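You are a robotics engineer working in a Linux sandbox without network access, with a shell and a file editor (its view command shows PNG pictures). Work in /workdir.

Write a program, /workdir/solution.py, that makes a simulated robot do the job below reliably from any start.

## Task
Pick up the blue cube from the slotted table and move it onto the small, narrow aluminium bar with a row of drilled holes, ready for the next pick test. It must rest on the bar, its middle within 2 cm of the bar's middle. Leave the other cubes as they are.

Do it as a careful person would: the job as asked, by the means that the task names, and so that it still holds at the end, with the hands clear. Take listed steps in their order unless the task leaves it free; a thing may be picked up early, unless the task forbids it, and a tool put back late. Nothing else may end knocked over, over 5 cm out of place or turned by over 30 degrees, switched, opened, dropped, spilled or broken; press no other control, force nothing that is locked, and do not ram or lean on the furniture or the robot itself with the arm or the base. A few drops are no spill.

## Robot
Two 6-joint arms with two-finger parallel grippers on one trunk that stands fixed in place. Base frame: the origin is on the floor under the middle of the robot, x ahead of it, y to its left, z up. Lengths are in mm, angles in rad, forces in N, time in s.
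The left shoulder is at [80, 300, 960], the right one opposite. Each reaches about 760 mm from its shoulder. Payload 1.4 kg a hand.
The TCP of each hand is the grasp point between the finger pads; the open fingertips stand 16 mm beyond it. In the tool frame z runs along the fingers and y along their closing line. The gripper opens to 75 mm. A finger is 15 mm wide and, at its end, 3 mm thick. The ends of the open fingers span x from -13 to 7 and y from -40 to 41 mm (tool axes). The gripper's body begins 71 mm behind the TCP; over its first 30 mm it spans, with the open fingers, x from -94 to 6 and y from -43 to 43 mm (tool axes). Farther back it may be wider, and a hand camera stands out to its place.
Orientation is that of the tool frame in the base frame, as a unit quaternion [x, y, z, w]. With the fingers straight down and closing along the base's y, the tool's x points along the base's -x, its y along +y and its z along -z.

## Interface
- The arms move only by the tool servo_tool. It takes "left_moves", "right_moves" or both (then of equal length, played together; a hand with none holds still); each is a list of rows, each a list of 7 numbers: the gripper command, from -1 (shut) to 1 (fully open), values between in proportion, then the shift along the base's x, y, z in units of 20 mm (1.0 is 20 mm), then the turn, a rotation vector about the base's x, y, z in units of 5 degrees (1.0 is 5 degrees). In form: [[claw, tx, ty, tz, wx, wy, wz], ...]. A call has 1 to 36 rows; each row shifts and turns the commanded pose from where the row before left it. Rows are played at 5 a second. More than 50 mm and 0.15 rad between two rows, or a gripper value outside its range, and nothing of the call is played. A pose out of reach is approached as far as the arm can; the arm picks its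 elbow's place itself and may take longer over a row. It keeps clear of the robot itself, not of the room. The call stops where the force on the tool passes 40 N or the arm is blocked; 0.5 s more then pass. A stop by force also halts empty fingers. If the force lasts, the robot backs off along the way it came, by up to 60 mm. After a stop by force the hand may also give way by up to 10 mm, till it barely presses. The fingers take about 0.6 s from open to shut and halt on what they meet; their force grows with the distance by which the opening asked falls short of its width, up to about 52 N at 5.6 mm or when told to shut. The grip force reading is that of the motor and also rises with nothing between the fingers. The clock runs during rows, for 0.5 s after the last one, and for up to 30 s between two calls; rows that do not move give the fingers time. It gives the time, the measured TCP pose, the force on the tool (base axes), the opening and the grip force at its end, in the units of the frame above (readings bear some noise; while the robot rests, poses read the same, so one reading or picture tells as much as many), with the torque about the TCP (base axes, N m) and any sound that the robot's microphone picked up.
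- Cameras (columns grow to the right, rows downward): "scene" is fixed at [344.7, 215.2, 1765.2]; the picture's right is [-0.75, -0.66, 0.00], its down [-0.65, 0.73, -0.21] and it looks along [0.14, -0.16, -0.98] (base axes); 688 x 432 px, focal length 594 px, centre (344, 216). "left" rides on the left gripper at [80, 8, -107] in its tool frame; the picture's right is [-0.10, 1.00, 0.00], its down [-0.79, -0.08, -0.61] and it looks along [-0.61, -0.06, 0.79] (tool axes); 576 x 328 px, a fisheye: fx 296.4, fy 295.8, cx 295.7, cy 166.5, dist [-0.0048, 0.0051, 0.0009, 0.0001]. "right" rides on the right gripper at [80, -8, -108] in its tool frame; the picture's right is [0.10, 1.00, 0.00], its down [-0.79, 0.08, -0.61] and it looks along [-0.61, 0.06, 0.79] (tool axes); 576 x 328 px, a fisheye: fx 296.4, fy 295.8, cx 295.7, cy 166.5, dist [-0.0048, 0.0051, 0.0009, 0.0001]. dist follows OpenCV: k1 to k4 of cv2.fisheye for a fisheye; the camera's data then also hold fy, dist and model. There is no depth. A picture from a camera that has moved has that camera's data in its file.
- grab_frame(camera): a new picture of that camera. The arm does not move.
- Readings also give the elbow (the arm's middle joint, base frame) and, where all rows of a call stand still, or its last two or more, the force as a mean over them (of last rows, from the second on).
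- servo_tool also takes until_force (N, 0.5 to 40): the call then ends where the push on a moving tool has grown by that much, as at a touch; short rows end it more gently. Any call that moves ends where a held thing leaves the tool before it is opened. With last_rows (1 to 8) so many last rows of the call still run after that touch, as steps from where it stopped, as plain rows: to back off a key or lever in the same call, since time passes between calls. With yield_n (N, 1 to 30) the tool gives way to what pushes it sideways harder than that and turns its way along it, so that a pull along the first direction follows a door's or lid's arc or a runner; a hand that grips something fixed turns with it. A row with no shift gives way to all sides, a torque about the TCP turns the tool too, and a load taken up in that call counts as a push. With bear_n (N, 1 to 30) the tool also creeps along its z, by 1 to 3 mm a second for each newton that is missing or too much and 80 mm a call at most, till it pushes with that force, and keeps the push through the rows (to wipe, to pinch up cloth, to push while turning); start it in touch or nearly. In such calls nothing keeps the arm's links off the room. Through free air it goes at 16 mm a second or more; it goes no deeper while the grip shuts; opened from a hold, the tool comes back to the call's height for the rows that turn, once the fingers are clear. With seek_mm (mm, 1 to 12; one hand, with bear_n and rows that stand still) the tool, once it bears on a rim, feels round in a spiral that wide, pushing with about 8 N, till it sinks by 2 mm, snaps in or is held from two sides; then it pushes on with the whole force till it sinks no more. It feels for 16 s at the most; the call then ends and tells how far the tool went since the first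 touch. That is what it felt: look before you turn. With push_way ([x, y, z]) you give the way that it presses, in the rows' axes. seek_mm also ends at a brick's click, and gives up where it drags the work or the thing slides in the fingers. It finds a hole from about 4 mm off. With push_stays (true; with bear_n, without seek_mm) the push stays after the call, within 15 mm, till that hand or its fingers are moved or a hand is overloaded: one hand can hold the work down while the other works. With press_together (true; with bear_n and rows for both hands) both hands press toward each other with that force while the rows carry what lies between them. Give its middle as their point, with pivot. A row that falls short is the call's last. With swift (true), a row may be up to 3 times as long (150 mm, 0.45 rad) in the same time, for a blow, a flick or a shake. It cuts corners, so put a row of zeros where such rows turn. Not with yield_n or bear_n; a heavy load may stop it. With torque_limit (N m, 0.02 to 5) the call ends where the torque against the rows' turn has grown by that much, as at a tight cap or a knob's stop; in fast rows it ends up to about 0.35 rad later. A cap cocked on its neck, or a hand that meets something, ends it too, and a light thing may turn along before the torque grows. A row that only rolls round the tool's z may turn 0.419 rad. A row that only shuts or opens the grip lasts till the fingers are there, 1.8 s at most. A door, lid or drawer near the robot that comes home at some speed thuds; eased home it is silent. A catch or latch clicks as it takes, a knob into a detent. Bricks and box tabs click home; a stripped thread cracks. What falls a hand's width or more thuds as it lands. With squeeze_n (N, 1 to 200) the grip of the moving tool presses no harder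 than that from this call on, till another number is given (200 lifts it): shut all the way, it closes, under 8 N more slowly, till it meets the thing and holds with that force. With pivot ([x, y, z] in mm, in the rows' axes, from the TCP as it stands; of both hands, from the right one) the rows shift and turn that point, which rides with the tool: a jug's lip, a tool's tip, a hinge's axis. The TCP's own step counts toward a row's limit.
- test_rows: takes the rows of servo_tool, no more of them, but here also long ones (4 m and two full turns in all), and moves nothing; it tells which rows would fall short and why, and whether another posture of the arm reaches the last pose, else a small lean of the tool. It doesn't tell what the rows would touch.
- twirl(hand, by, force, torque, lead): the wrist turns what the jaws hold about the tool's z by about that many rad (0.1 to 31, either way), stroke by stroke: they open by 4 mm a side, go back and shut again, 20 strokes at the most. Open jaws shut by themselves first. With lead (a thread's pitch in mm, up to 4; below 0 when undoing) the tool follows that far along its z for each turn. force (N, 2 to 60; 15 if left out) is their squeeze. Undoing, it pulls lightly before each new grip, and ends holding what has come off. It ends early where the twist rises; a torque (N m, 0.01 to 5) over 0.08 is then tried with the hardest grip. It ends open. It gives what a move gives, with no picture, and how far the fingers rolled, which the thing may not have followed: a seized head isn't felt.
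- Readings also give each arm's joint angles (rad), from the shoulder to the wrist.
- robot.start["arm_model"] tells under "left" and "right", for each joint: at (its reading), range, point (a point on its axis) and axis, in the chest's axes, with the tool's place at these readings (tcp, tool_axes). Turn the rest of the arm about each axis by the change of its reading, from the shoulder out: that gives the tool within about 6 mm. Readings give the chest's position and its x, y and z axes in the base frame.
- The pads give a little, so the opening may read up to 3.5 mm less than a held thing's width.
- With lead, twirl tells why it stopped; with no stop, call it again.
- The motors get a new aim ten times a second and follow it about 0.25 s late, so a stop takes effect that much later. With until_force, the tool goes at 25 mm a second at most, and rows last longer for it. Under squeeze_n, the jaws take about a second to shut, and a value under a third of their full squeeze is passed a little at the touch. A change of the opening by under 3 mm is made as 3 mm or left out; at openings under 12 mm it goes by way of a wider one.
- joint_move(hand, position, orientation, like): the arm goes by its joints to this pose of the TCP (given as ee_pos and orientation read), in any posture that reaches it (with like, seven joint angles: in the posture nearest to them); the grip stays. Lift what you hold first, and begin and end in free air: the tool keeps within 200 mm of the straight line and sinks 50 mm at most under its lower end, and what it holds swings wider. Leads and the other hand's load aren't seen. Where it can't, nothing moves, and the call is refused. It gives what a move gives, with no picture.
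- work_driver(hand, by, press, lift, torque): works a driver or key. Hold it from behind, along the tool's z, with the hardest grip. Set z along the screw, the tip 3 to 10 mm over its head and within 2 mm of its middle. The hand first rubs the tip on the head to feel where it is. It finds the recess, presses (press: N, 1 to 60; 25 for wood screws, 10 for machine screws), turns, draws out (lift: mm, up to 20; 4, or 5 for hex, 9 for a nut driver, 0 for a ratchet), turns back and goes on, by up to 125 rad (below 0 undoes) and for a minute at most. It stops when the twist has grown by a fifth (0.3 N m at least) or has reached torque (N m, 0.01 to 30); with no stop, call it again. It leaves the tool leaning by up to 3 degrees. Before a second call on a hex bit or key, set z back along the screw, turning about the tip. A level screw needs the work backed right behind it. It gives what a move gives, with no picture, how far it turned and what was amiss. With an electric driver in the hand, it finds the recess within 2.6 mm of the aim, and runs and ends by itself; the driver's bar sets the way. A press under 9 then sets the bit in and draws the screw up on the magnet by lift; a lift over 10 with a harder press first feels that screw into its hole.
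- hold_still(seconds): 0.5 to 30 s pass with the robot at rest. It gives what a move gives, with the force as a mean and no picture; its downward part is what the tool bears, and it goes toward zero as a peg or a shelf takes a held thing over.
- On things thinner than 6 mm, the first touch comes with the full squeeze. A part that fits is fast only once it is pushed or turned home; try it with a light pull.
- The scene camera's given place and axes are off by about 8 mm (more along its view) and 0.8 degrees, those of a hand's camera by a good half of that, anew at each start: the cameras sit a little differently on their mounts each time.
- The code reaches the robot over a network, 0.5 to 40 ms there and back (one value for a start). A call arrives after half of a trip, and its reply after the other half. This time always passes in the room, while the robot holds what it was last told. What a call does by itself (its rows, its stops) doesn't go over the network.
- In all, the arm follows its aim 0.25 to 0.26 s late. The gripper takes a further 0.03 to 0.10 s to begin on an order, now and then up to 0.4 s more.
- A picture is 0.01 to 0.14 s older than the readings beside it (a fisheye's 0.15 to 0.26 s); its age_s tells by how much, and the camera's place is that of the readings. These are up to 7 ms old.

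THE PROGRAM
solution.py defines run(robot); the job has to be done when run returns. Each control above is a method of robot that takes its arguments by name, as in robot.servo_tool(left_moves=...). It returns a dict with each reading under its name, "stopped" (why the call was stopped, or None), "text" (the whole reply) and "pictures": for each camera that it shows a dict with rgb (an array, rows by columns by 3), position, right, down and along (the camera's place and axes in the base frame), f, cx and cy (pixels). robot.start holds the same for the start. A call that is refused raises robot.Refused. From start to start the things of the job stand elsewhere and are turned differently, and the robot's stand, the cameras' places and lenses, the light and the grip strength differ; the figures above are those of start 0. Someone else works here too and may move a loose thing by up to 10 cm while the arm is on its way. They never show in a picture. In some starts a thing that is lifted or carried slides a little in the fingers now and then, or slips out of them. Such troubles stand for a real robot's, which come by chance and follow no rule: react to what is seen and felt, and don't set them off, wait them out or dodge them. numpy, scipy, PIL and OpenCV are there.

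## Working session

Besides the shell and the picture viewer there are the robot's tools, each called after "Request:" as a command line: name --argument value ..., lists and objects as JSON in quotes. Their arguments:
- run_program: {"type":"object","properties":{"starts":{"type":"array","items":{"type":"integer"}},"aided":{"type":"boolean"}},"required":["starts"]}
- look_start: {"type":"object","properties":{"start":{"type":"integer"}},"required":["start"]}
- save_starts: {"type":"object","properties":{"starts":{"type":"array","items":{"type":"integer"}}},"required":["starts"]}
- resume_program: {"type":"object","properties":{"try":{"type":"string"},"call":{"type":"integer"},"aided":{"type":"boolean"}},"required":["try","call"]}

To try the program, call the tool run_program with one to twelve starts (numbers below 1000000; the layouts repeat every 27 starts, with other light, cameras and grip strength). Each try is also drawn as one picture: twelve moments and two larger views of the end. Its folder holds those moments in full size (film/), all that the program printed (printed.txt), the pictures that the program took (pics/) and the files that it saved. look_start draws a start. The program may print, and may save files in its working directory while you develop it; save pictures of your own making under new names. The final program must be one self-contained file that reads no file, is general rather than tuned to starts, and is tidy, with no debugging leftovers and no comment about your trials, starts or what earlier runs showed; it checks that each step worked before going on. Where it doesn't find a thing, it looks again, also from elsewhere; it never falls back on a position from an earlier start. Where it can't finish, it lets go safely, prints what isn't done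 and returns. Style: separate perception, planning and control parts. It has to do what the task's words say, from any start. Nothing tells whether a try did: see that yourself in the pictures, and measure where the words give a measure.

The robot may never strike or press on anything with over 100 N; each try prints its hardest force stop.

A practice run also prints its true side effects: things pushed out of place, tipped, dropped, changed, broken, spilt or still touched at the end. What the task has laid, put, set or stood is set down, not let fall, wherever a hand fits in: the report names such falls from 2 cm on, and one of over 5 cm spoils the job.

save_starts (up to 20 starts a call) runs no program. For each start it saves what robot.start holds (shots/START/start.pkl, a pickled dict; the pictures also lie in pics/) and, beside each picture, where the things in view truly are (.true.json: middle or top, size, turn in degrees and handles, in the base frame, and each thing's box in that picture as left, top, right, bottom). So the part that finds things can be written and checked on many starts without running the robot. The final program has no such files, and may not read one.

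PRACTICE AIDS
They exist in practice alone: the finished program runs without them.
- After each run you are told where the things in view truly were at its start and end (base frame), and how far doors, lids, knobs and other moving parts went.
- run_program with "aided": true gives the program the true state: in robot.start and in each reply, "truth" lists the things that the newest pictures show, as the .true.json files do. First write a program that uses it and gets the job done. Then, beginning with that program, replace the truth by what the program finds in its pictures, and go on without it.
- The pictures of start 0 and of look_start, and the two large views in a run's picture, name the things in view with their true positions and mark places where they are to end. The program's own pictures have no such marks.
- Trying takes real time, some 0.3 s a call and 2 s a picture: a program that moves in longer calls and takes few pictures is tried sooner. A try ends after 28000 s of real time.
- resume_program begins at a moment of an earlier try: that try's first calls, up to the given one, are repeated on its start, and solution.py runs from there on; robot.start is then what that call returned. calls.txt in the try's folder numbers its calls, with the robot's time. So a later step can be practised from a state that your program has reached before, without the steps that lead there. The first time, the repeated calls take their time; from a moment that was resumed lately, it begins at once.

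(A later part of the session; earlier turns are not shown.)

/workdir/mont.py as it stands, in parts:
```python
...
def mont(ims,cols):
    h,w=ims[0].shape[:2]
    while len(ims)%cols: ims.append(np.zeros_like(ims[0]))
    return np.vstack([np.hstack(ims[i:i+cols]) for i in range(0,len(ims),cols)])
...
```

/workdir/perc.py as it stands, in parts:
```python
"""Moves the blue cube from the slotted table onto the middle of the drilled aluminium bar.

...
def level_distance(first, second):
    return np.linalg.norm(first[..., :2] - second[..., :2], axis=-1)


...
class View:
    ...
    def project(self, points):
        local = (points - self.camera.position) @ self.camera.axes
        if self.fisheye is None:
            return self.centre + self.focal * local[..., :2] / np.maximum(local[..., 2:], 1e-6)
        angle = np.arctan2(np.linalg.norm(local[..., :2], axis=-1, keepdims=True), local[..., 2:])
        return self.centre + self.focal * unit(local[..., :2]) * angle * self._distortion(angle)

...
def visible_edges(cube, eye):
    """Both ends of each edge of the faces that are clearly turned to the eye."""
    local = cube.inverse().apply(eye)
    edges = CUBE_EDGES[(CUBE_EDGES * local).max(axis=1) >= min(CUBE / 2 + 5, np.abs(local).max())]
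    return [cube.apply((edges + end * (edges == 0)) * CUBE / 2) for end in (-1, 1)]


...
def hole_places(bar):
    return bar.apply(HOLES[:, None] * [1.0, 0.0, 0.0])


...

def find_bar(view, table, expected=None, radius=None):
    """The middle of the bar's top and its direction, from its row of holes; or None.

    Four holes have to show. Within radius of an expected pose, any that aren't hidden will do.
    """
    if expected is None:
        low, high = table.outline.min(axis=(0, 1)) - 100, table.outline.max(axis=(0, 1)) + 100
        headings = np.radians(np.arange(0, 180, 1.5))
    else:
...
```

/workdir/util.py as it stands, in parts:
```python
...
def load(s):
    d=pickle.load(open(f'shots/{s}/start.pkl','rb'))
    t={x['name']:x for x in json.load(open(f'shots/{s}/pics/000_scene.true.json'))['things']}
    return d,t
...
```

View /workdir/runs/004_start5/film.png

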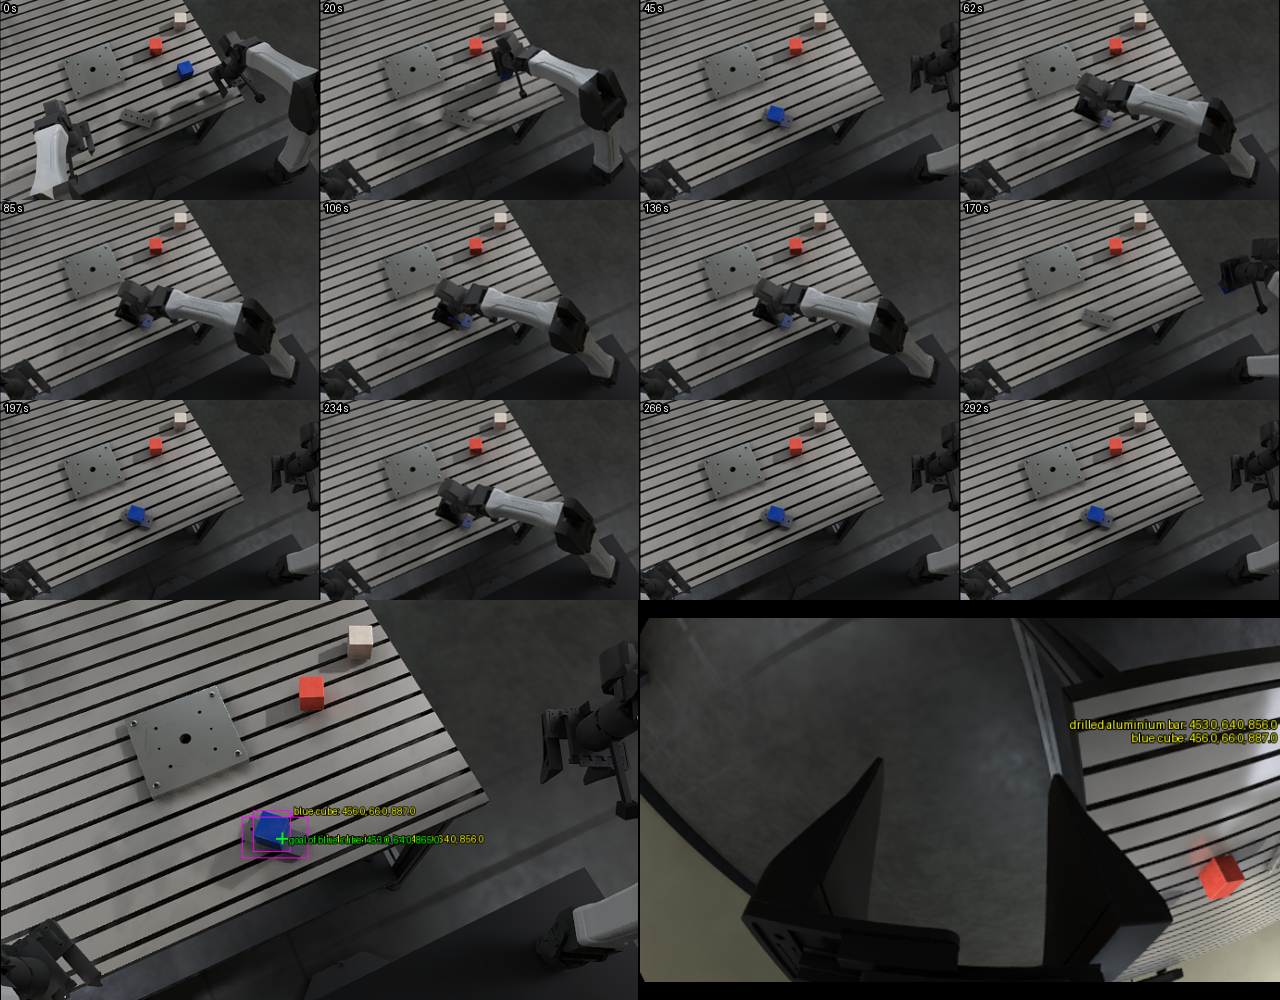

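```bash
cd /workdir; grep -h find_bar runs/004_start*/trace.txt | cut -c1-200; cat > rec.py <<'E'
import pickle,glob,numpy as np,cv2,perc
from perc import *
from mont import mont
np.set_printoptions(precision=1, suppress=True, linewidth=200, legacy='1.25')
def un(x):
    if isinstance(x,dict) and '_t' in x:
        d={k:un(v) for k,v in x.items() if k!='_t'}
        if x['_t']=='View': d['rgb']=d['rgb'].astype(np.float32)
        return getattr(perc,x['_t'])(**d)
    return x
def recs(pat,name=None):
    for f in sorted(glob.glob(f'runs/{pat}/rec.pkl')):
        for nm,n,a,o,t in pickle.load(open(f,'rb')):
            if name in (None,nm): yield f.split('/')[1],n,[un(x) for x in a],un(o),t
def img(v): return np.ascontiguousarray(v.rgb.astype(np.uint8)[...,::-1])
def draw_bar(im,v,b,c=(0,255,0)):
    for p in v.project(hole_places(b)): cv2.circle(im,tuple(int(round(x)) for x in np.clip(p,-5000,5000)),4,c,1)
def draw_cube(im,v,cube,c=(0,255,0)):
    for a,b in zip(*visible_edges(cube,v.camera.position)):
        cv2.polylines(im,[np.round(v.project(np.linspace(a,b,8))).astype(np.int32)],False,c,1)
E
cat mont.py
cat > t7.py <<'E'
from rec import *
ims=[]
for r,n,a,o,t in recs('004*','find_bar'):
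    T=t.get('drilled aluminium bar')
    if o and (not T or level_distance(o.position,np.array(T['centre']))>30):
        im=img(a[0]); draw_bar(im,a[0],o); cv2.putText(im,f'{r} {n}',(5,20),0,0.6,(0,255,255)); ims.append(cv2.resize(im,(576,360)))
print(len(ims))
mont(ims[::max(1,len(ims)//9)][:9],3,'my/fp.png') if 0 else None
import itertools
sel=ims[::max(1,len(ims)//9)][:9]
cv2.imwrite('my/fp.png',np.vstack([np.hstack(sel[i:i+3]) for i in range(0,9,3)]))
E
python t7.py
```

```text
    5 find_bar scene [608.7 231.9 853.5] 13 lean 0.0 true [605.0, 235.0, 856.0] -166.0 tilt 0 ERR [ 3.7 -3.1 -2.5] -0.7 0.4s
    22 find_bar left [603.7 232.2 853.5] 13 lean 0.0 true [605.0, 235.0, 856.0] -166.0 tilt 0 ERR [-1.3 -2.8 -2.5] -0.6 0.4s
    24 find_bar left [603.9 227.5 853.5] 13 lean 0.0 true [605.0, 235.0, 856.0] -166.0 tilt 0 ERR [-1.1 -7.5 -2.5] -0.6 0.0s
    35 find_bar scene None true [605.0, 235.0, 856.0] -166.0 tilt 0 0.4s
    35 find_bar scene [608.3 231.4 853.6] 13 lean 0.0 true [605.0, 235.0, 856.0] -166.0 tilt 0 ERR [ 3.3 -3.6 -2.4] -0.5 0.0s
    5 find_bar scene [386.9  15.3 865.1] 148 lean 0.0 true [395.0, 21.0, 856.0] 147.0 tilt 0 ERR [-8.1 -5.7  9.1] 0.6 0.4s
    19 find_bar right [219.6 118.  865.1] 0 lean 0.0 true [395.0, 21.0, 856.0] 147.0 tilt 0 ERR [-175.4   97.     9.1] 33.0 0.4s
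    21 find_bar right [357.2 687.9 865.1] 90 lean 0.0 true [395.0, 21.0, 856.0] 147.0 tilt 0 ERR [-37.8 666.9   9.1] 33.0 0.3s
    36 find_bar scene [386.4  15.7 864.5] 148 lean 0.0 true [395.0, 21.0, 856.0] 147.0 tilt 0 ERR [-8.6 -5.3  8.5] 0.6 0.3s
    50 find_bar left [396.   14.3 864.5] 148 lean 0.0 true [395.0, 21.0, 856.0] 147.0 tilt 0 ERR [ 1.  -6.7  8.5] 0.6 0.4s
    52 find_bar left [393.8  11.  864.5] 148 lean 0.0 true [395.0, 21.0, 856.0] 147.0 tilt 0 ERR [ -1.2 -10.    8.5] 0.6 0.0s
    64 find_bar scene [ 312.6 -602.1  864.7] 88 lean 0.0 true [395.0, 21.0, 856.0] 147.0 tilt 0 ERR [ -82.4 -623.1    8.7] 31.5 0.4s
    79 find_bar right None true [395.0, 21.0, 856.0] 147.0 tilt 0 0.4s
    80 find_bar scene [386.4  16.1 864.7] 147 lean 0.0 true [395.0, 21.0, 856.0] 147.0 tilt 0 ERR [-8.6 -4.9  8.7] 0.5 0.3s
    83 find_bar right [220.1 176.4 864.7] 178 lean 0.0 true [395.0, 21.0, 856.0] 147.0 tilt 0 ERR [-174.9  155.4    8.7] 31.5 0.4s
    99 find_bar scene [386.9  15.5 864.9] 148 lean 0.0 true [395.0, 21.0, 856.0] 147.0 tilt 0 ERR [-8.1 -5.5  8.9] 0.6 0.3s
    114 find_bar right [391.5  36.3 864.9] 148 lean 0.0 true [395.0, 21.0, 856.0] 147.0 tilt 0 ERR [-3.5 15.3  8.9] 0.6 0.4s
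    116 find_bar right [391.5  36.9 864.9] 148 lean 0.0 true [395.0, 21.0, 856.0] 147.0 tilt 0 ERR [-3.5 15.9  8.9] 0.6 0.0s
    129 find_bar scene [ 312.2 -600.8  864.7] 88 lean 0.0 true [395.0, 21.0, 856.0] 147.0 tilt 0 ERR [ -82.8 -621.8    8.7] 31.5 0.4s
    144 find_bar right None true [395.0, 21.0, 856.0] 147.0 tilt 0 0.3s
    145 find_bar scene [386.3  15.6 864.7] 148 lean 0.0 true [395.0, 21.0, 856.0] 147.0 tilt 0 ERR [-8.7 -5.4  8.7] 0.6 0.3s
    148 find_bar right None true [395.0, 21.0, 856.0] 147.0 tilt 0 0.4s
    149 find_bar scene None true [395.0, 21.0, 856.0] 147.0 tilt 0 0.3s
    151 find_bar right [219.7 280.3 864.7] 2 lean 0.0 true [395.0, 21.0, 856.0] 147.0 tilt 0 ERR [-175.3  259.3    8.7] 34.5 0.4s
    167 find_bar scene [386.2  15.2 864.1] 148 lean 0.0 true [395.0, 21.0, 856.0] 147.0 tilt 0 ERR [-8.8 -5.8  8.1] 0.6 0.3s
    184 find_bar right [394.   33.9 864.1] 148 lean 0.0 true [395.0, 21.0, 856.0] 147.0 tilt 0 ERR [-1.  12.9  8.1] 0.5 0.4s
    186 find_bar right [391.8  36.7 864.1] 148 lean 0.0 true [395.0, 21.0, 856.0] 147.0 tilt 0 ERR [-3.2 15.7  8.1] 0.7 0.0s
    198 find_bar scene None true [395.0, 21.0, 856.0] 147.0 tilt 0 0.3s
    198 find_bar scene [387.1  15.2 865.2] 148 lean 0.0 true [395.0, 21.0, 856.0] 147.0 tilt 0 ERR [-7.9 -5.8  9.2] 0.6 0.0s
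    5 find_bar scene [459.8 100.  853.8] 141 lean 0.0 true [452.0, 95.0, 856.0] 141.0 tilt 0 ERR [ 7.8  5.  -2.2] 0.4 0.4s
    19 find_bar left None true [452.0, 95.0, 856.0] 141.0 tilt 0 0.3s
    20 find_bar scene [460.7 100.4 853.8] 141 lean 0.0 true [452.0, 95.0, 856.0] 141.0 tilt 0 ERR [ 8.7  5.4 -2.2] 0.2 0.3s
    23 find_bar left None true [452.0, 95.0, 856.0] 141.0 tilt 0 0.3s
    24 find_bar scene [460.5 100.1 853.8] 141 lean 0.0 true [452.0, 95.0, 856.0] 141.0 tilt 0 ERR [ 8.5  5.1 -2.2] 0.3 0.3s
    26 find_bar left None true [452.0, 95.0, 856.0] 141.0 tilt 0 0.4s
    27 find_bar scene [460.7  99.9 853.8] 141 lean 0.0 true [452.0, 95.0, 856.0] 141.0 tilt 0 ERR [ 8.7  4.9 -2.2] 0.3 0.3s
    44 find_bar scene [460.2  99.8 854.1] 141 lean 0.0 true [452.0, 95.0, 856.0] 141.0 tilt 0 ERR [ 8.2  4.8 -1.9] 0.2 0.4s
    64 find_bar left None true [452.0, 95.0, 856.0] 141.0 tilt 0 0.3s
    65 find_bar scene [460.5 100.1 854.1] 141 lean 0.0 true [452.0, 95.0, 856.0] 141.0 tilt 0 ERR [ 8.5  5.1 -1.9] 0.3 0.3s
    67 find_bar left None true [452.0, 95.0, 856.0] 141.0 tilt 0 0.3s
    68 find_bar scene [460.6 100.2 854.1] 141 lean 0.0 true [452.0, 95.0, 856.0] 141.0 tilt 0 ERR [ 8.6  5.2 -1.9] 0.3 0.3s
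    70 find_bar left [448.5  91.1 854.1] 141 lean 0.0 true [452.0, 95.0, 856.0] 141.0 tilt 0 ERR [-3.5 -3.9 -1.9] 0.2 0.3s
    73 find_bar left [447.7  91.4 854.1] 141 lean 0.0 true [452.0, 95.0, 856.0] 141.0 tilt 0 ERR [-4.3 -3.6 -1.9] 0.2 0.0s
    85 find_bar scene [ 411.5 -541.3  854.5] 92 lean 0.0 true [452.0, 95.0, 856.0] 141.0 tilt 0 ERR [ -40.5 -636.3   -1.5] 40.5 0.3s
    100 find_bar right None true [452.0, 95.0, 856.0] 141.0 tilt 0 0.3s
    101 find_bar scene [460.5  99.8 854.5] 141 lean 0.0 true [452.0, 95.0, 856.0] 141.0 tilt 0 ERR [ 8.5  4.8 -1.5] 0.3 0.3s
    104 find_bar right [452.9  94.8 854.5] 142 lean 0.0 true [452.0, 95.0, 856.0] 141.0 tilt 0 ERR [ 0.9 -0.2 -1.5] 0.5 0.3s
    106 find_bar right [452.9  95.2 854.5] 142 lean 0.0 true [452.0, 95.0, 856.0] 141.0 tilt 0 ERR [ 0.9  0.2 -1.5] 0.6 0.0s
    119 find_bar scene None true [452.0, 95.0, 856.0] 141.0 tilt 0 0.3s
    119 find_bar scene [459.3 100.1 853.9] 141 lean 0.0 true [452.0, 95.0, 856.0] 141.0 tilt 0 ERR [ 7.3  5.1 -2.1] 0.4 0.0s
    5 find_bar scene [477.6 -29.9 873.6] 100 lean 0.0 true [487.0, -32.0, 856.0] -80.0 tilt 0 ERR [-9.4  2.1 17.6] 0.3 0.3s
    19 find_bar right [487.9 -29.2 873.6] 100 lean 0.0 true [487.0, -32.0, 856.0] -80.0 tilt 0 ERR [ 0.9  2.8 17.6] 0.4 0.3s
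    21 find_bar right [488.2 -29.  873.6] 100 lean 0.0 true [487.0, -32.0, 856.0] -80.0 tilt 0 ERR [ 1.2  3.  17.6] 0.4 0.0s
    33 find_bar scene None true [487.0, -32.0, 856.0] -80.0 tilt 0 0.3s
    33 find_bar scene [476.9 -30.  872.7] 100 lean 0.0 true [487.0, -32.0, 856.0] -80.0 tilt 0 ERR [-10.1   2.   16.7] 0.1 0.0s
    5 find_bar scene [512.  239.1 853.3] 58 lean 0.0 true [513.0, 240.0, 856.0] 58.0 tilt 0 ERR [-1.  -0.9 -2.7] 0.4 0.4s
    19 find_bar left [515.3 241.8 853.3] 58 lean 0.0 true [513.0, 240.0, 856.0] 58.0 tilt 0 ERR [ 2.3  1.8 -2.7] 0.4 0.4s
    21 find_bar left [515.  241.2 853.3] 59 lean 0.0 true [513.0, 240.0, 856.0] 58.0 tilt 0 ERR [ 2.   1.2 -2.7] 0.6 0.0s
    32 find_bar scene [280.6 468.7 853.5] 178 lean 0.0 true [513.0, 240.0, 856.0] 58.0 tilt 0 ERR [-232.4  228.7   -2.5] 30.5 0.4s
    46 find_bar left [518.4 229.5 853.5] 59 lean 0.0 true [513.0, 240.0, 856.0] 58.0 tilt 0 ERR [  5.4 -10.5  -2.5] 0.8 0.4s
    48 find_bar left [513.7 241.1 853.5] 58 lean 0.0 true [513.0, 240.0, 856.0] 58.0 tilt 0 ERR [ 0.7  1.1 -2.5] 0.4 0.4s
    50 find_bar left [513.5 242.4 853.5] 59 lean 0.0 true [513.0, 240.0, 856.0] 58.0 tilt 0 ERR [ 0.5  2.4 -2.5] 0.5 0.0s
    62 find_bar scene [279.5 583.8 853.6] 0 lean 0.0 true [513.0, 240.0, 856.0] 58.0 tilt 0 ERR [-233.5  343.8   -2.4] 32.0 0.4s
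    77 find_bar left None true [513.0, 240.0, 856.0] 58.0 tilt 0 0.4s
    78 find_bar scene [512.1 239.2 853.6] 58 lean 0.0 true [513.0, 240.0, 856.0] 58.0 tilt 0 ERR [-0.9 -0.8 -2.4] 0.4 0.3s
    81 find_bar left [513.4 240.2 853.6] 58 lean 0.0 true [513.0, 240.0, 856.0] 58.0 tilt 0 ERR [ 0.4  0.2 -2.4] 0.5 0.4s
    83 find_bar left [513.5 242.3 853.6] 58 lean 0.0 true [513.0, 240.0, 856.0] 58.0 tilt 0 ERR [ 0.5  2.3 -2.4] 0.4 0.0s
    97 find_bar scene [279.1 583.3 853.5] 178 lean 0.0 true [513.0, 240.0, 856.0] 58.0 tilt 0 ERR [-233.9  343.3   -2.5] 30.5 0.4s
    112 find_bar left None true [513.0, 240.0, 856.0] 58.0 tilt 0 0.4s
    113 find_bar scene [512.4 239.2 853.5] 59 lean 0.0 true [513.0, 240.0, 856.0] 58.0 tilt 0 ERR [-0.6 -0.8 -2.5] 0.6 0.3s
    116 find_bar left [513.3 240.3 853.5] 59 lean 0.0 true [513.0, 240.0, 856.0] 58.0 tilt 0 ERR [ 0.3  0.3 -2.5] 0.6 0.4s
    118 find_bar left [513.7 242.5 853.5] 59 lean 0.0 true [513.0, 240.0, 856.0] 58.0 tilt 0 ERR [ 0.7  2.5 -2.5] 0.7 0.0s
    131 find_bar scene [278.9 583.4 853.5] 178 lean 0.0 true [513.0, 240.0, 856.0] 59.0 tilt 0 ERR [-234.1  343.4   -2.5] 29.5 0.4s
    146 find_bar left None true [513.0, 240.0, 856.0] 59.0 tilt 0 0.3s
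    147 find_bar scene [512.2 239.1 853.5] 59 lean 0.0 true [513.0, 240.0, 856.0] 59.0 tilt 0 ERR [-0.8 -0.9 -2.5] -0.3 0.3s
    150 find_bar left [513.3 240.4 853.5] 59 lean 0.0 true [513.0, 240.0, 856.0] 59.0 tilt 0 ERR [ 0.3  0.4 -2.5] -0.3 0.3s
    152 find_bar left [513.2 242.4 853.5] 59 lean 0.0 true [513.0, 240.0, 856.0] 59.0 tilt 0 ERR [ 0.2  2.4 -2.5] -0.4 0.0s
    167 find_bar scene [278.4 585.8 853.2] 178 lean 0.0 true [513.0, 240.0, 856.0] 59.0 tilt 0 ERR [-234.6  345.8   -2.8] 29.5 0.4s
    182 find_bar left None true [513.0, 240.0, 856.0] 59.0 tilt 0 0.3s
    183 find_bar scene [512.  239.5 853.2] 59 lean 0.0 true [513.0, 240.0, 856.0] 59.0 tilt 0 ERR [-1.  -0.5 -2.8] -0.3 0.3s
    186 find_bar left [513.2 240.4 853.2] 59 lean 0.0 true [513.0, 240.0, 856.0] 59.0 tilt 0 ERR [ 0.2  0.4 -2.8] -0.3 0.3s
    188 find_bar left [513.3 242.3 853.2] 59 lean 0.0 true [513.0, 240.0, 856.0] 59.0 tilt 0 ERR [ 0.3  2.3 -2.8] -0.5 0.0s
    200 find_bar scene None true [513.0, 240.0, 856.0] 59.0 tilt 0 0.4s
    200 find_bar scene [512.1 239.1 853.6] 59 lean 0.0 true [513.0, 240.0, 856.0] 59.0 tilt 0 ERR [-0.9 -0.9 -2.4] -0.2 0.0s
    5 find_bar scene [453.5  68.6 878.8] 49 lean 0.0 true [453.0, 64.0, 856.0] 48.0 tilt 0 ERR [ 0.5  4.6 22.8] 0.5 0.4s
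    19 find_bar right [453.2  60.4 878.8] 49 lean 0.0 true [453.0, 64.0, 856.0] 48.0 tilt 0 ERR [ 0.2 -3.6 22.8] 0.7 0.4s
    21 find_bar right [454.8  58.7 878.8] 49 lean 0.0 true [453.0, 64.0, 856.0] 48.0 tilt 0 ERR [ 1.8 -5.3 22.8] 0.7 0.0s
    34 find_bar scene [ 335.3 -491.4  879.5] 88 lean 0.0 true [453.0, 64.0, 856.0] 48.0 tilt 0 ERR [-117.7 -555.4   23.5] 40.5 0.4s
    49 find_bar right None true [453.0, 64.0, 856.0] 48.0 tilt 0 0.4s
    50 find_bar scene [453.4  69.  879.5] 48 lean 0.0 true [453.0, 64.0, 856.0] 48.0 tilt 0 ERR [ 0.4  5.  23.5] 0.3 0.4s
    52 find_bar right [453.4  60.3 879.5] 49 lean 0.0 true [453.0, 64.0, 856.0] 48.0 tilt 0 ERR [ 0.4 -3.7 23.5] 0.7 0.4s
    54 find_bar right [454.8  58.4 879.5] 49 lean 0.0 true [453.0, 64.0, 856.0] 48.0 tilt 0 ERR [ 1.8 -5.6 23.5] 0.7 0.0s
    65 find_bar scene [ 332.6 -491.6  878.7] 88 lean 0.0 true [453.0, 64.0, 856.0] 48.0 tilt 0 ERR [-120.4 -555.6   22.7] 40.5 0.4s
    80 find_bar right None true [453.0, 64.0, 856.0] 48.0 tilt 0 0.4s
    81 find_bar scene [453.7  68.9 878.7] 48 lean 0.0 true [453.0, 64.0, 856.0] 48.0 tilt 0 ERR [ 0.7  4.9 22.7] 0.4 0.3s
    83 find_bar right [453.2  60.4 878.7] 49 lean 0.0 true [453.0, 64.0, 856.0] 48.0 tilt 0 ERR [ 0.2 -3.6 22.7] 0.7 0.5s
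    85 find_bar right [454.5  58.4 878.7] 49 lean 0.0 true [453.0, 64.0, 856.0] 48.0 tilt 0 ERR [ 1.5 -5.6 22.7] 0.7 0.0s
    98 find_bar scene [ 334.2 -492.   879.2] 88 lean 0.0 true [453.0, 64.0, 856.0] 48.0 tilt 0 ERR [-118.8 -556.    23.2] 40.5 0.4s
    113 find_bar right None true [453.0, 64.0, 856.0] 48.0 tilt 0 0.4s
    114 find_bar scene [453.9  69.  879.2] 48 lean 0.0 true [453.0, 64.0, 856.0] 48.0 tilt 0 ERR [ 0.9  5.  23.2] 0.4 0.3s
    116 find_bar right [453.2  60.2 879.2] 49 lean 0.0 true [453.0, 64.0, 856.0] 48.0 tilt 0 ERR [ 0.2 -3.8 23.2] 0.6 0.4s
    118 find_bar right [455.3  58.4 879.2] 49 lean 0.0 true [453.0, 64.0, 856.0] 48.0 tilt 0 ERR [ 2.3 -5.6 23.2] 0.6 0.0s
    131 find_bar scene [ 333.1 -492.1  878.5] 90 lean 0.0 true [453.0, 64.0, 856.0] 48.0 tilt 0 ERR [-119.9 -556.1   22.5] 42.0 0.4s
    146 find_bar right None true [453.0, 64.0, 856.0] 48.0 tilt 0 0.4s
    147 find_bar scene [453.1  69.5 878.5] 48 lean 0.0 true [453.0, 64.0, 856.0] 48.0 tilt 0 ERR [ 0.1  5.5 22.5] 0.4 0.3s
    149 find_bar right [453.4  60.5 878.5] 49 lean 0.0 true [453.0, 64.0, 856.0] 48.0 tilt 0 ERR [ 0.4 -3.5 22.5] 0.6 0.4s
    151 find_bar right [454.9  58.7 878.5] 49 lean 0.0 true [453.0, 64.0, 856.0] 48.0 tilt 0 ERR [ 1.9 -5.3 22.5] 0.6 0.0s
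    164 find_bar scene [232.7 271.3 879. ] 178 lean 0.0 true [453.0, 64.0, 856.0] 48.0 tilt 0 ERR [-220.3  207.3   23. ] 40.5 0.4s
    175 find_bar scene None true [453.0, 64.0, 856.0] 48.0 tilt 0 0.4s
    175 find_bar scene None true [453.0, 64.0, 856.0] 48.0 tilt 0 0.0s
    176 find_bar scene [232.4 271.3 878.7] 0 lean 0.0 true [453.0, 64.0, 856.0] 48.0 tilt 0 ERR [-220.6  207.3   22.7] 42.0 0.3s
    193 find_bar scene [ 335.8 -492.1  878.6] 88 lean 0.0 true [453.0, 64.0, 856.0] 48.0 tilt 0 ERR [-117.2 -556.1   22.6] 40.5 0.4s
import pickle,sys,cv2,numpy as np
def mont(ims,cols):
    h,w=ims[0].shape[:2]
    while len(ims)%cols: ims.append(np.zeros_like(ims[0]))
    return np.vstack([np.hstack(ims[i:i+cols]) for i in range(0,len(ims),cols)])
if __name__=='__main__':
  for k in range(3):
    ims=[]
    for s in range(k*9,k*9+9):
        d=pickle.load(open(f'shots/{s}/start.pkl','rb'))
        im=d['pictures']['scene']['rgb'][...,::-1].copy()
        cv2.putText(im,str(s),(5,25),0,0.9,(0,255,255),2)
        ims.append(im)
    cv2.imwrite(f'my/m{k}.png',mont(ims,3))
19
```

View /workdir/my/fp.png

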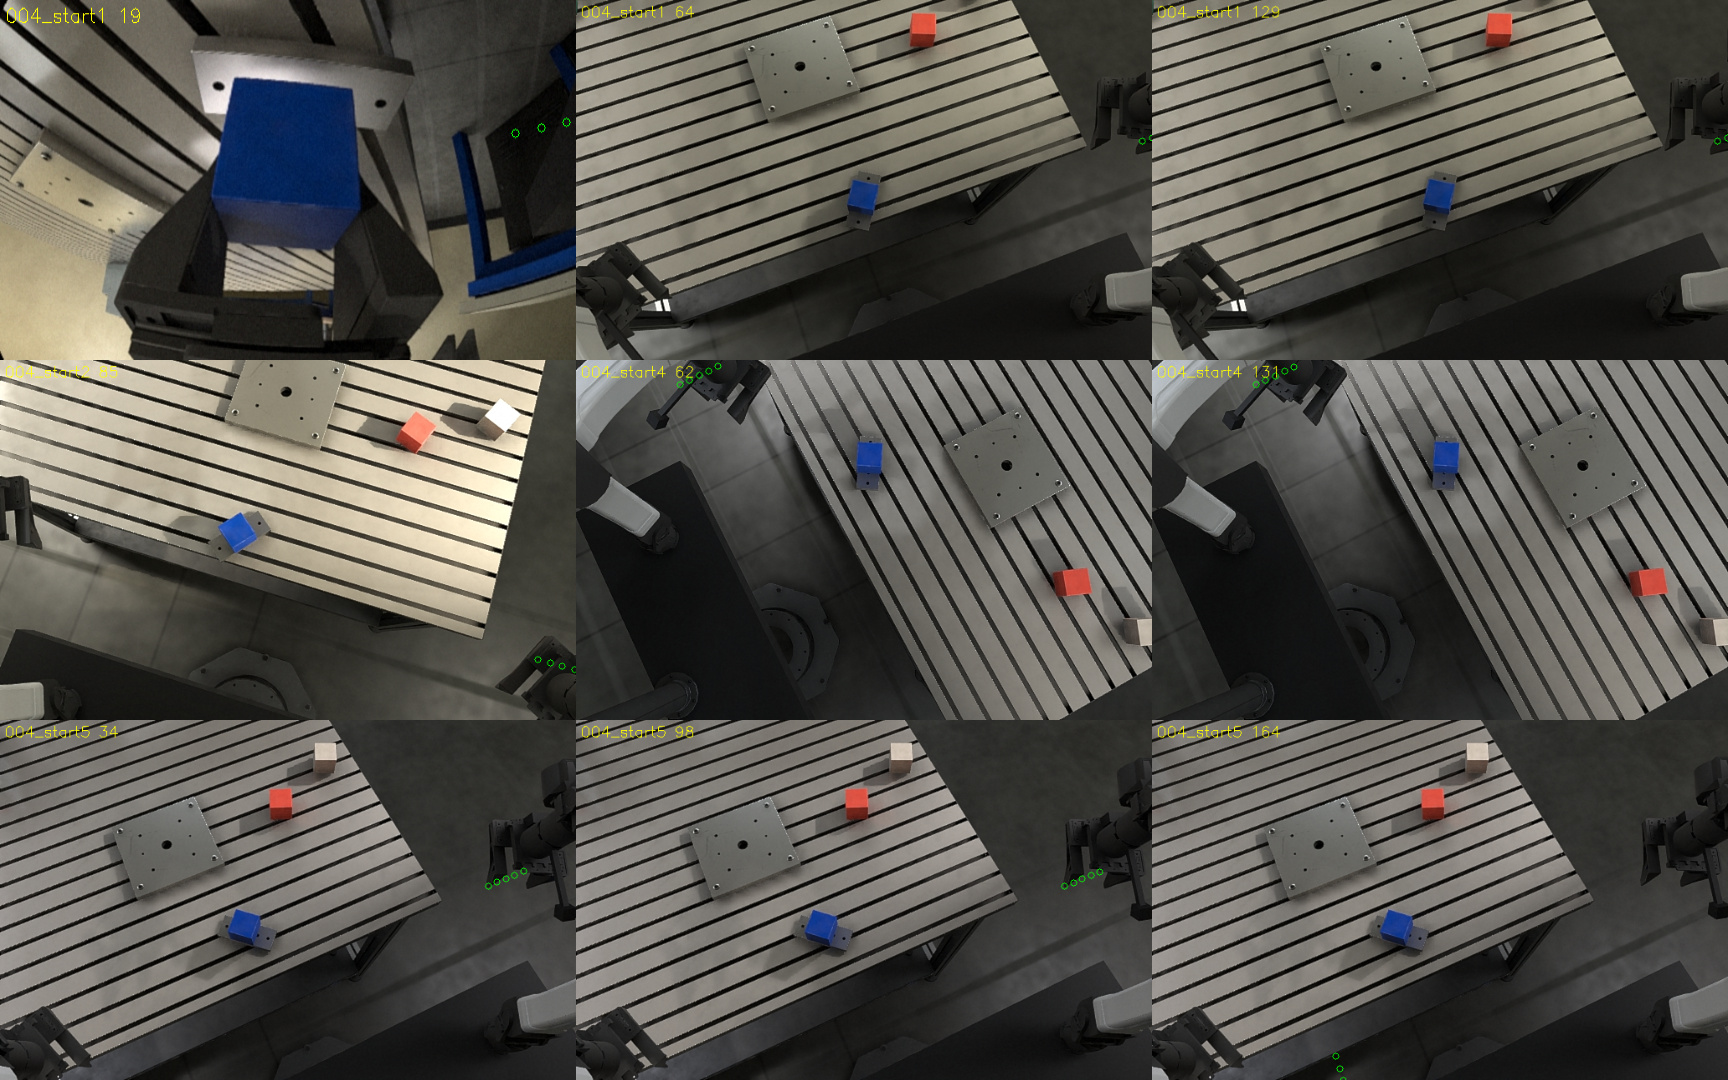

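```bash
cd /workdir; cat > t7.py <<'E'
from rec import *
ims=[]
for r,n,a,o,t in recs('004*','find_bar'):
    if (r[-1],n) in [('2',19),('2',23),('2',26),('2',70),('1',83),('1',114),('0',22),('3',19),('5',19)]:
        im=img(a[0]); 
        if o: draw_bar(im,a[0],o)
        cv2.putText(im,f'{r} {n}',(5,20),0,0.6,(0,255,255)); ims.append(im)
cv2.imwrite('my/fp.png',mont(ims,3))
E
python t7.py; sed -n 20,50p runs/004_start2/trace.txt | cut -c1-220
```

```text
15 23.0 l pick/move aim [586.4  47.  917.7] err [ -2.9   1.8 -10.5] tilt 41 slack 34 F [-2.2, 0.5, -2.1] 49.2  
    16 fit_slots left (array([0.3, 1.2, 0.1]), 86.1, 3.7)
    16 measure_held_cube left [583.4  49.3 891.9] -50 lean 1.1 true [587.0, 54.0, 899.0] 130.0 tilt 1 ERR [-3.6 -4.7 -7.1] -0.1 0.1s
17 24.0 l deliver/line_up/carry/move aim [583.8  49.3 915.7] err [-2.7  1.5 -9.5] tilt 39 slack 32 F [-3.2, 1.5, -1.5] 49.2  
18 26.9 l deliver/line_up/carry/move aim [510.2 162.5 915.7] err [-3.6 -0.5 -8.5] tilt 40 slack 117 F [5.1, -0.9, -0.1] 49.2  
    19 fit_slots left (array([-0.3,  0.2, -0.5]), 87.9, 0.6)
    19 measure_held_cube left [506.1 162.4 892.6] -39 lean 1.6 true [508.0, 163.0, 901.0] 141.0 tilt 2 ERR [-1.9 -0.6 -8.4] -0.3 0.1s
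    19 find_bar left None true [452.0, 95.0, 856.0] 141.0 tilt 0 0.3s
    20 fit_slots scene (array([-0.5, -0.5, -1.7]), 943.6, 5.6)
    20 find_bar scene [460.7 100.4 853.8] 141 lean 0.0 true [452.0, 95.0, 856.0] 141.0 tilt 0 ERR [ 8.7  5.4 -2.2] 0.2 0.3s
21 28.7 l deliver/line_up/carry/move aim [506.7 162.4 915. ] err [ -5.2   0.4 -10.1] tilt 38 slack 114 F [0.3, -0.5, -2.0] 49.2  
22 30.2 l deliver/line_up/carry/move aim [479.1 187.5 915. ] err [-2.8  0.3 -6.3] tilt 40 slack 114 F [6.4, -1.3, -0.8] 49.2  
    23 fit_slots left (array([-0. , -0. ,  0.2]), 89.2, 0.2)
    23 measure_held_cube left [475.6 188.1 894.3] -38 lean 1.2 true [478.0, 189.0, 903.0] 142.0 tilt 1 ERR [-2.4 -0.9 -8.7] -0.3 0.1s
    23 find_bar left None true [452.0, 95.0, 856.0] 141.0 tilt 0 0.3s
    24 fit_slots scene (array([-0.5, -0.5, -1.7]), 943.7, 5.7)
    24 find_bar scene [460.5 100.1 853.8] 141 lean 0.0 true [452.0, 95.0, 856.0] 141.0 tilt 0 ERR [ 8.5  5.1 -2.2] 0.3 0.3s
25 33.4 l deliver/line_up/carry/move aim [541.5 137.6 914.7] err [-3.   2.2 -0.7] tilt 40 slack 107 F [-4.6, 0.8, -0.5] 49.2  
    26 fit_slots left (array([0.3, 0. , 0.2]), 92.1, 0.3)
    26 measure_held_cube left [538.  140.3 899.6] -38 lean 0.4 true [541.0, 144.0, 908.0] 142.0 tilt 1 ERR [-3.  -3.7 -8.4] -0.3 0.2s
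    26 find_bar left None true [452.0, 95.0, 856.0] 141.0 tilt 0 0.4s
    27 fit_slots scene (array([-0.5, -0.5, -1.7]), 943.5, 5.5)
    27 find_bar scene [460.7  99.9 853.8] 141 lean 0.0 true [452.0, 95.0, 856.0] 141.0 tilt 0 ERR [ 8.7  4.9 -2.2] 0.3 0.3s
    28 fit_slots left (array([-0., -0., -0.]), 91.9, -0.1)
    28 measure_held_cube left [538.  140.3 899.5] -38 lean 0.4 true [541.0, 144.0, 908.0] 142.0 tilt 1 ERR [-3.  -3.7 -8.5] -0.3 0.1s
29 37.5 l clear_hands/put_aside/carry/move aim [538.4 190.6 915.1] err [-4.5 -2.5 -9. ] tilt 40 slack 118 F [5.1, -1.1, 0.5] 49.2  
    30 fit_slots left (array([ 0.6,  1.3, -0.4]), 89.8, 2.7)
    30 measure_held_cube left [533.5 188.4 891. ] -14 lean 2.8 true [534.0, 190.0, 900.0] 166.0 tilt 3 ERR [-0.5 -1.6 -9. ] 0.2 0.1s
31 38.4 l clear_hands/put_aside/lower_onto_support aim [538.4 190.6 910.1] err [-3.3 -2.4 -5.4] tilt 38 slack 120 F [4.3, -1.6, 0.3] 49.2  
32 39.1 l clear_hands/put_aside/lower_onto_support aim [538.4 190.6 905.1] err [-2.8 -1.9 -3. ] tilt 38 slack 122 F [2.4, 0.0, 0.6] 49.2  
33 39.9 l clear_hands/put_aside/lower_onto_support aim [537.2 190.6 900.1] err [-3.  -1.6 -2.1] tilt 38 slack 124 F [3.3, -1.4, 0.9] 49.2  
```

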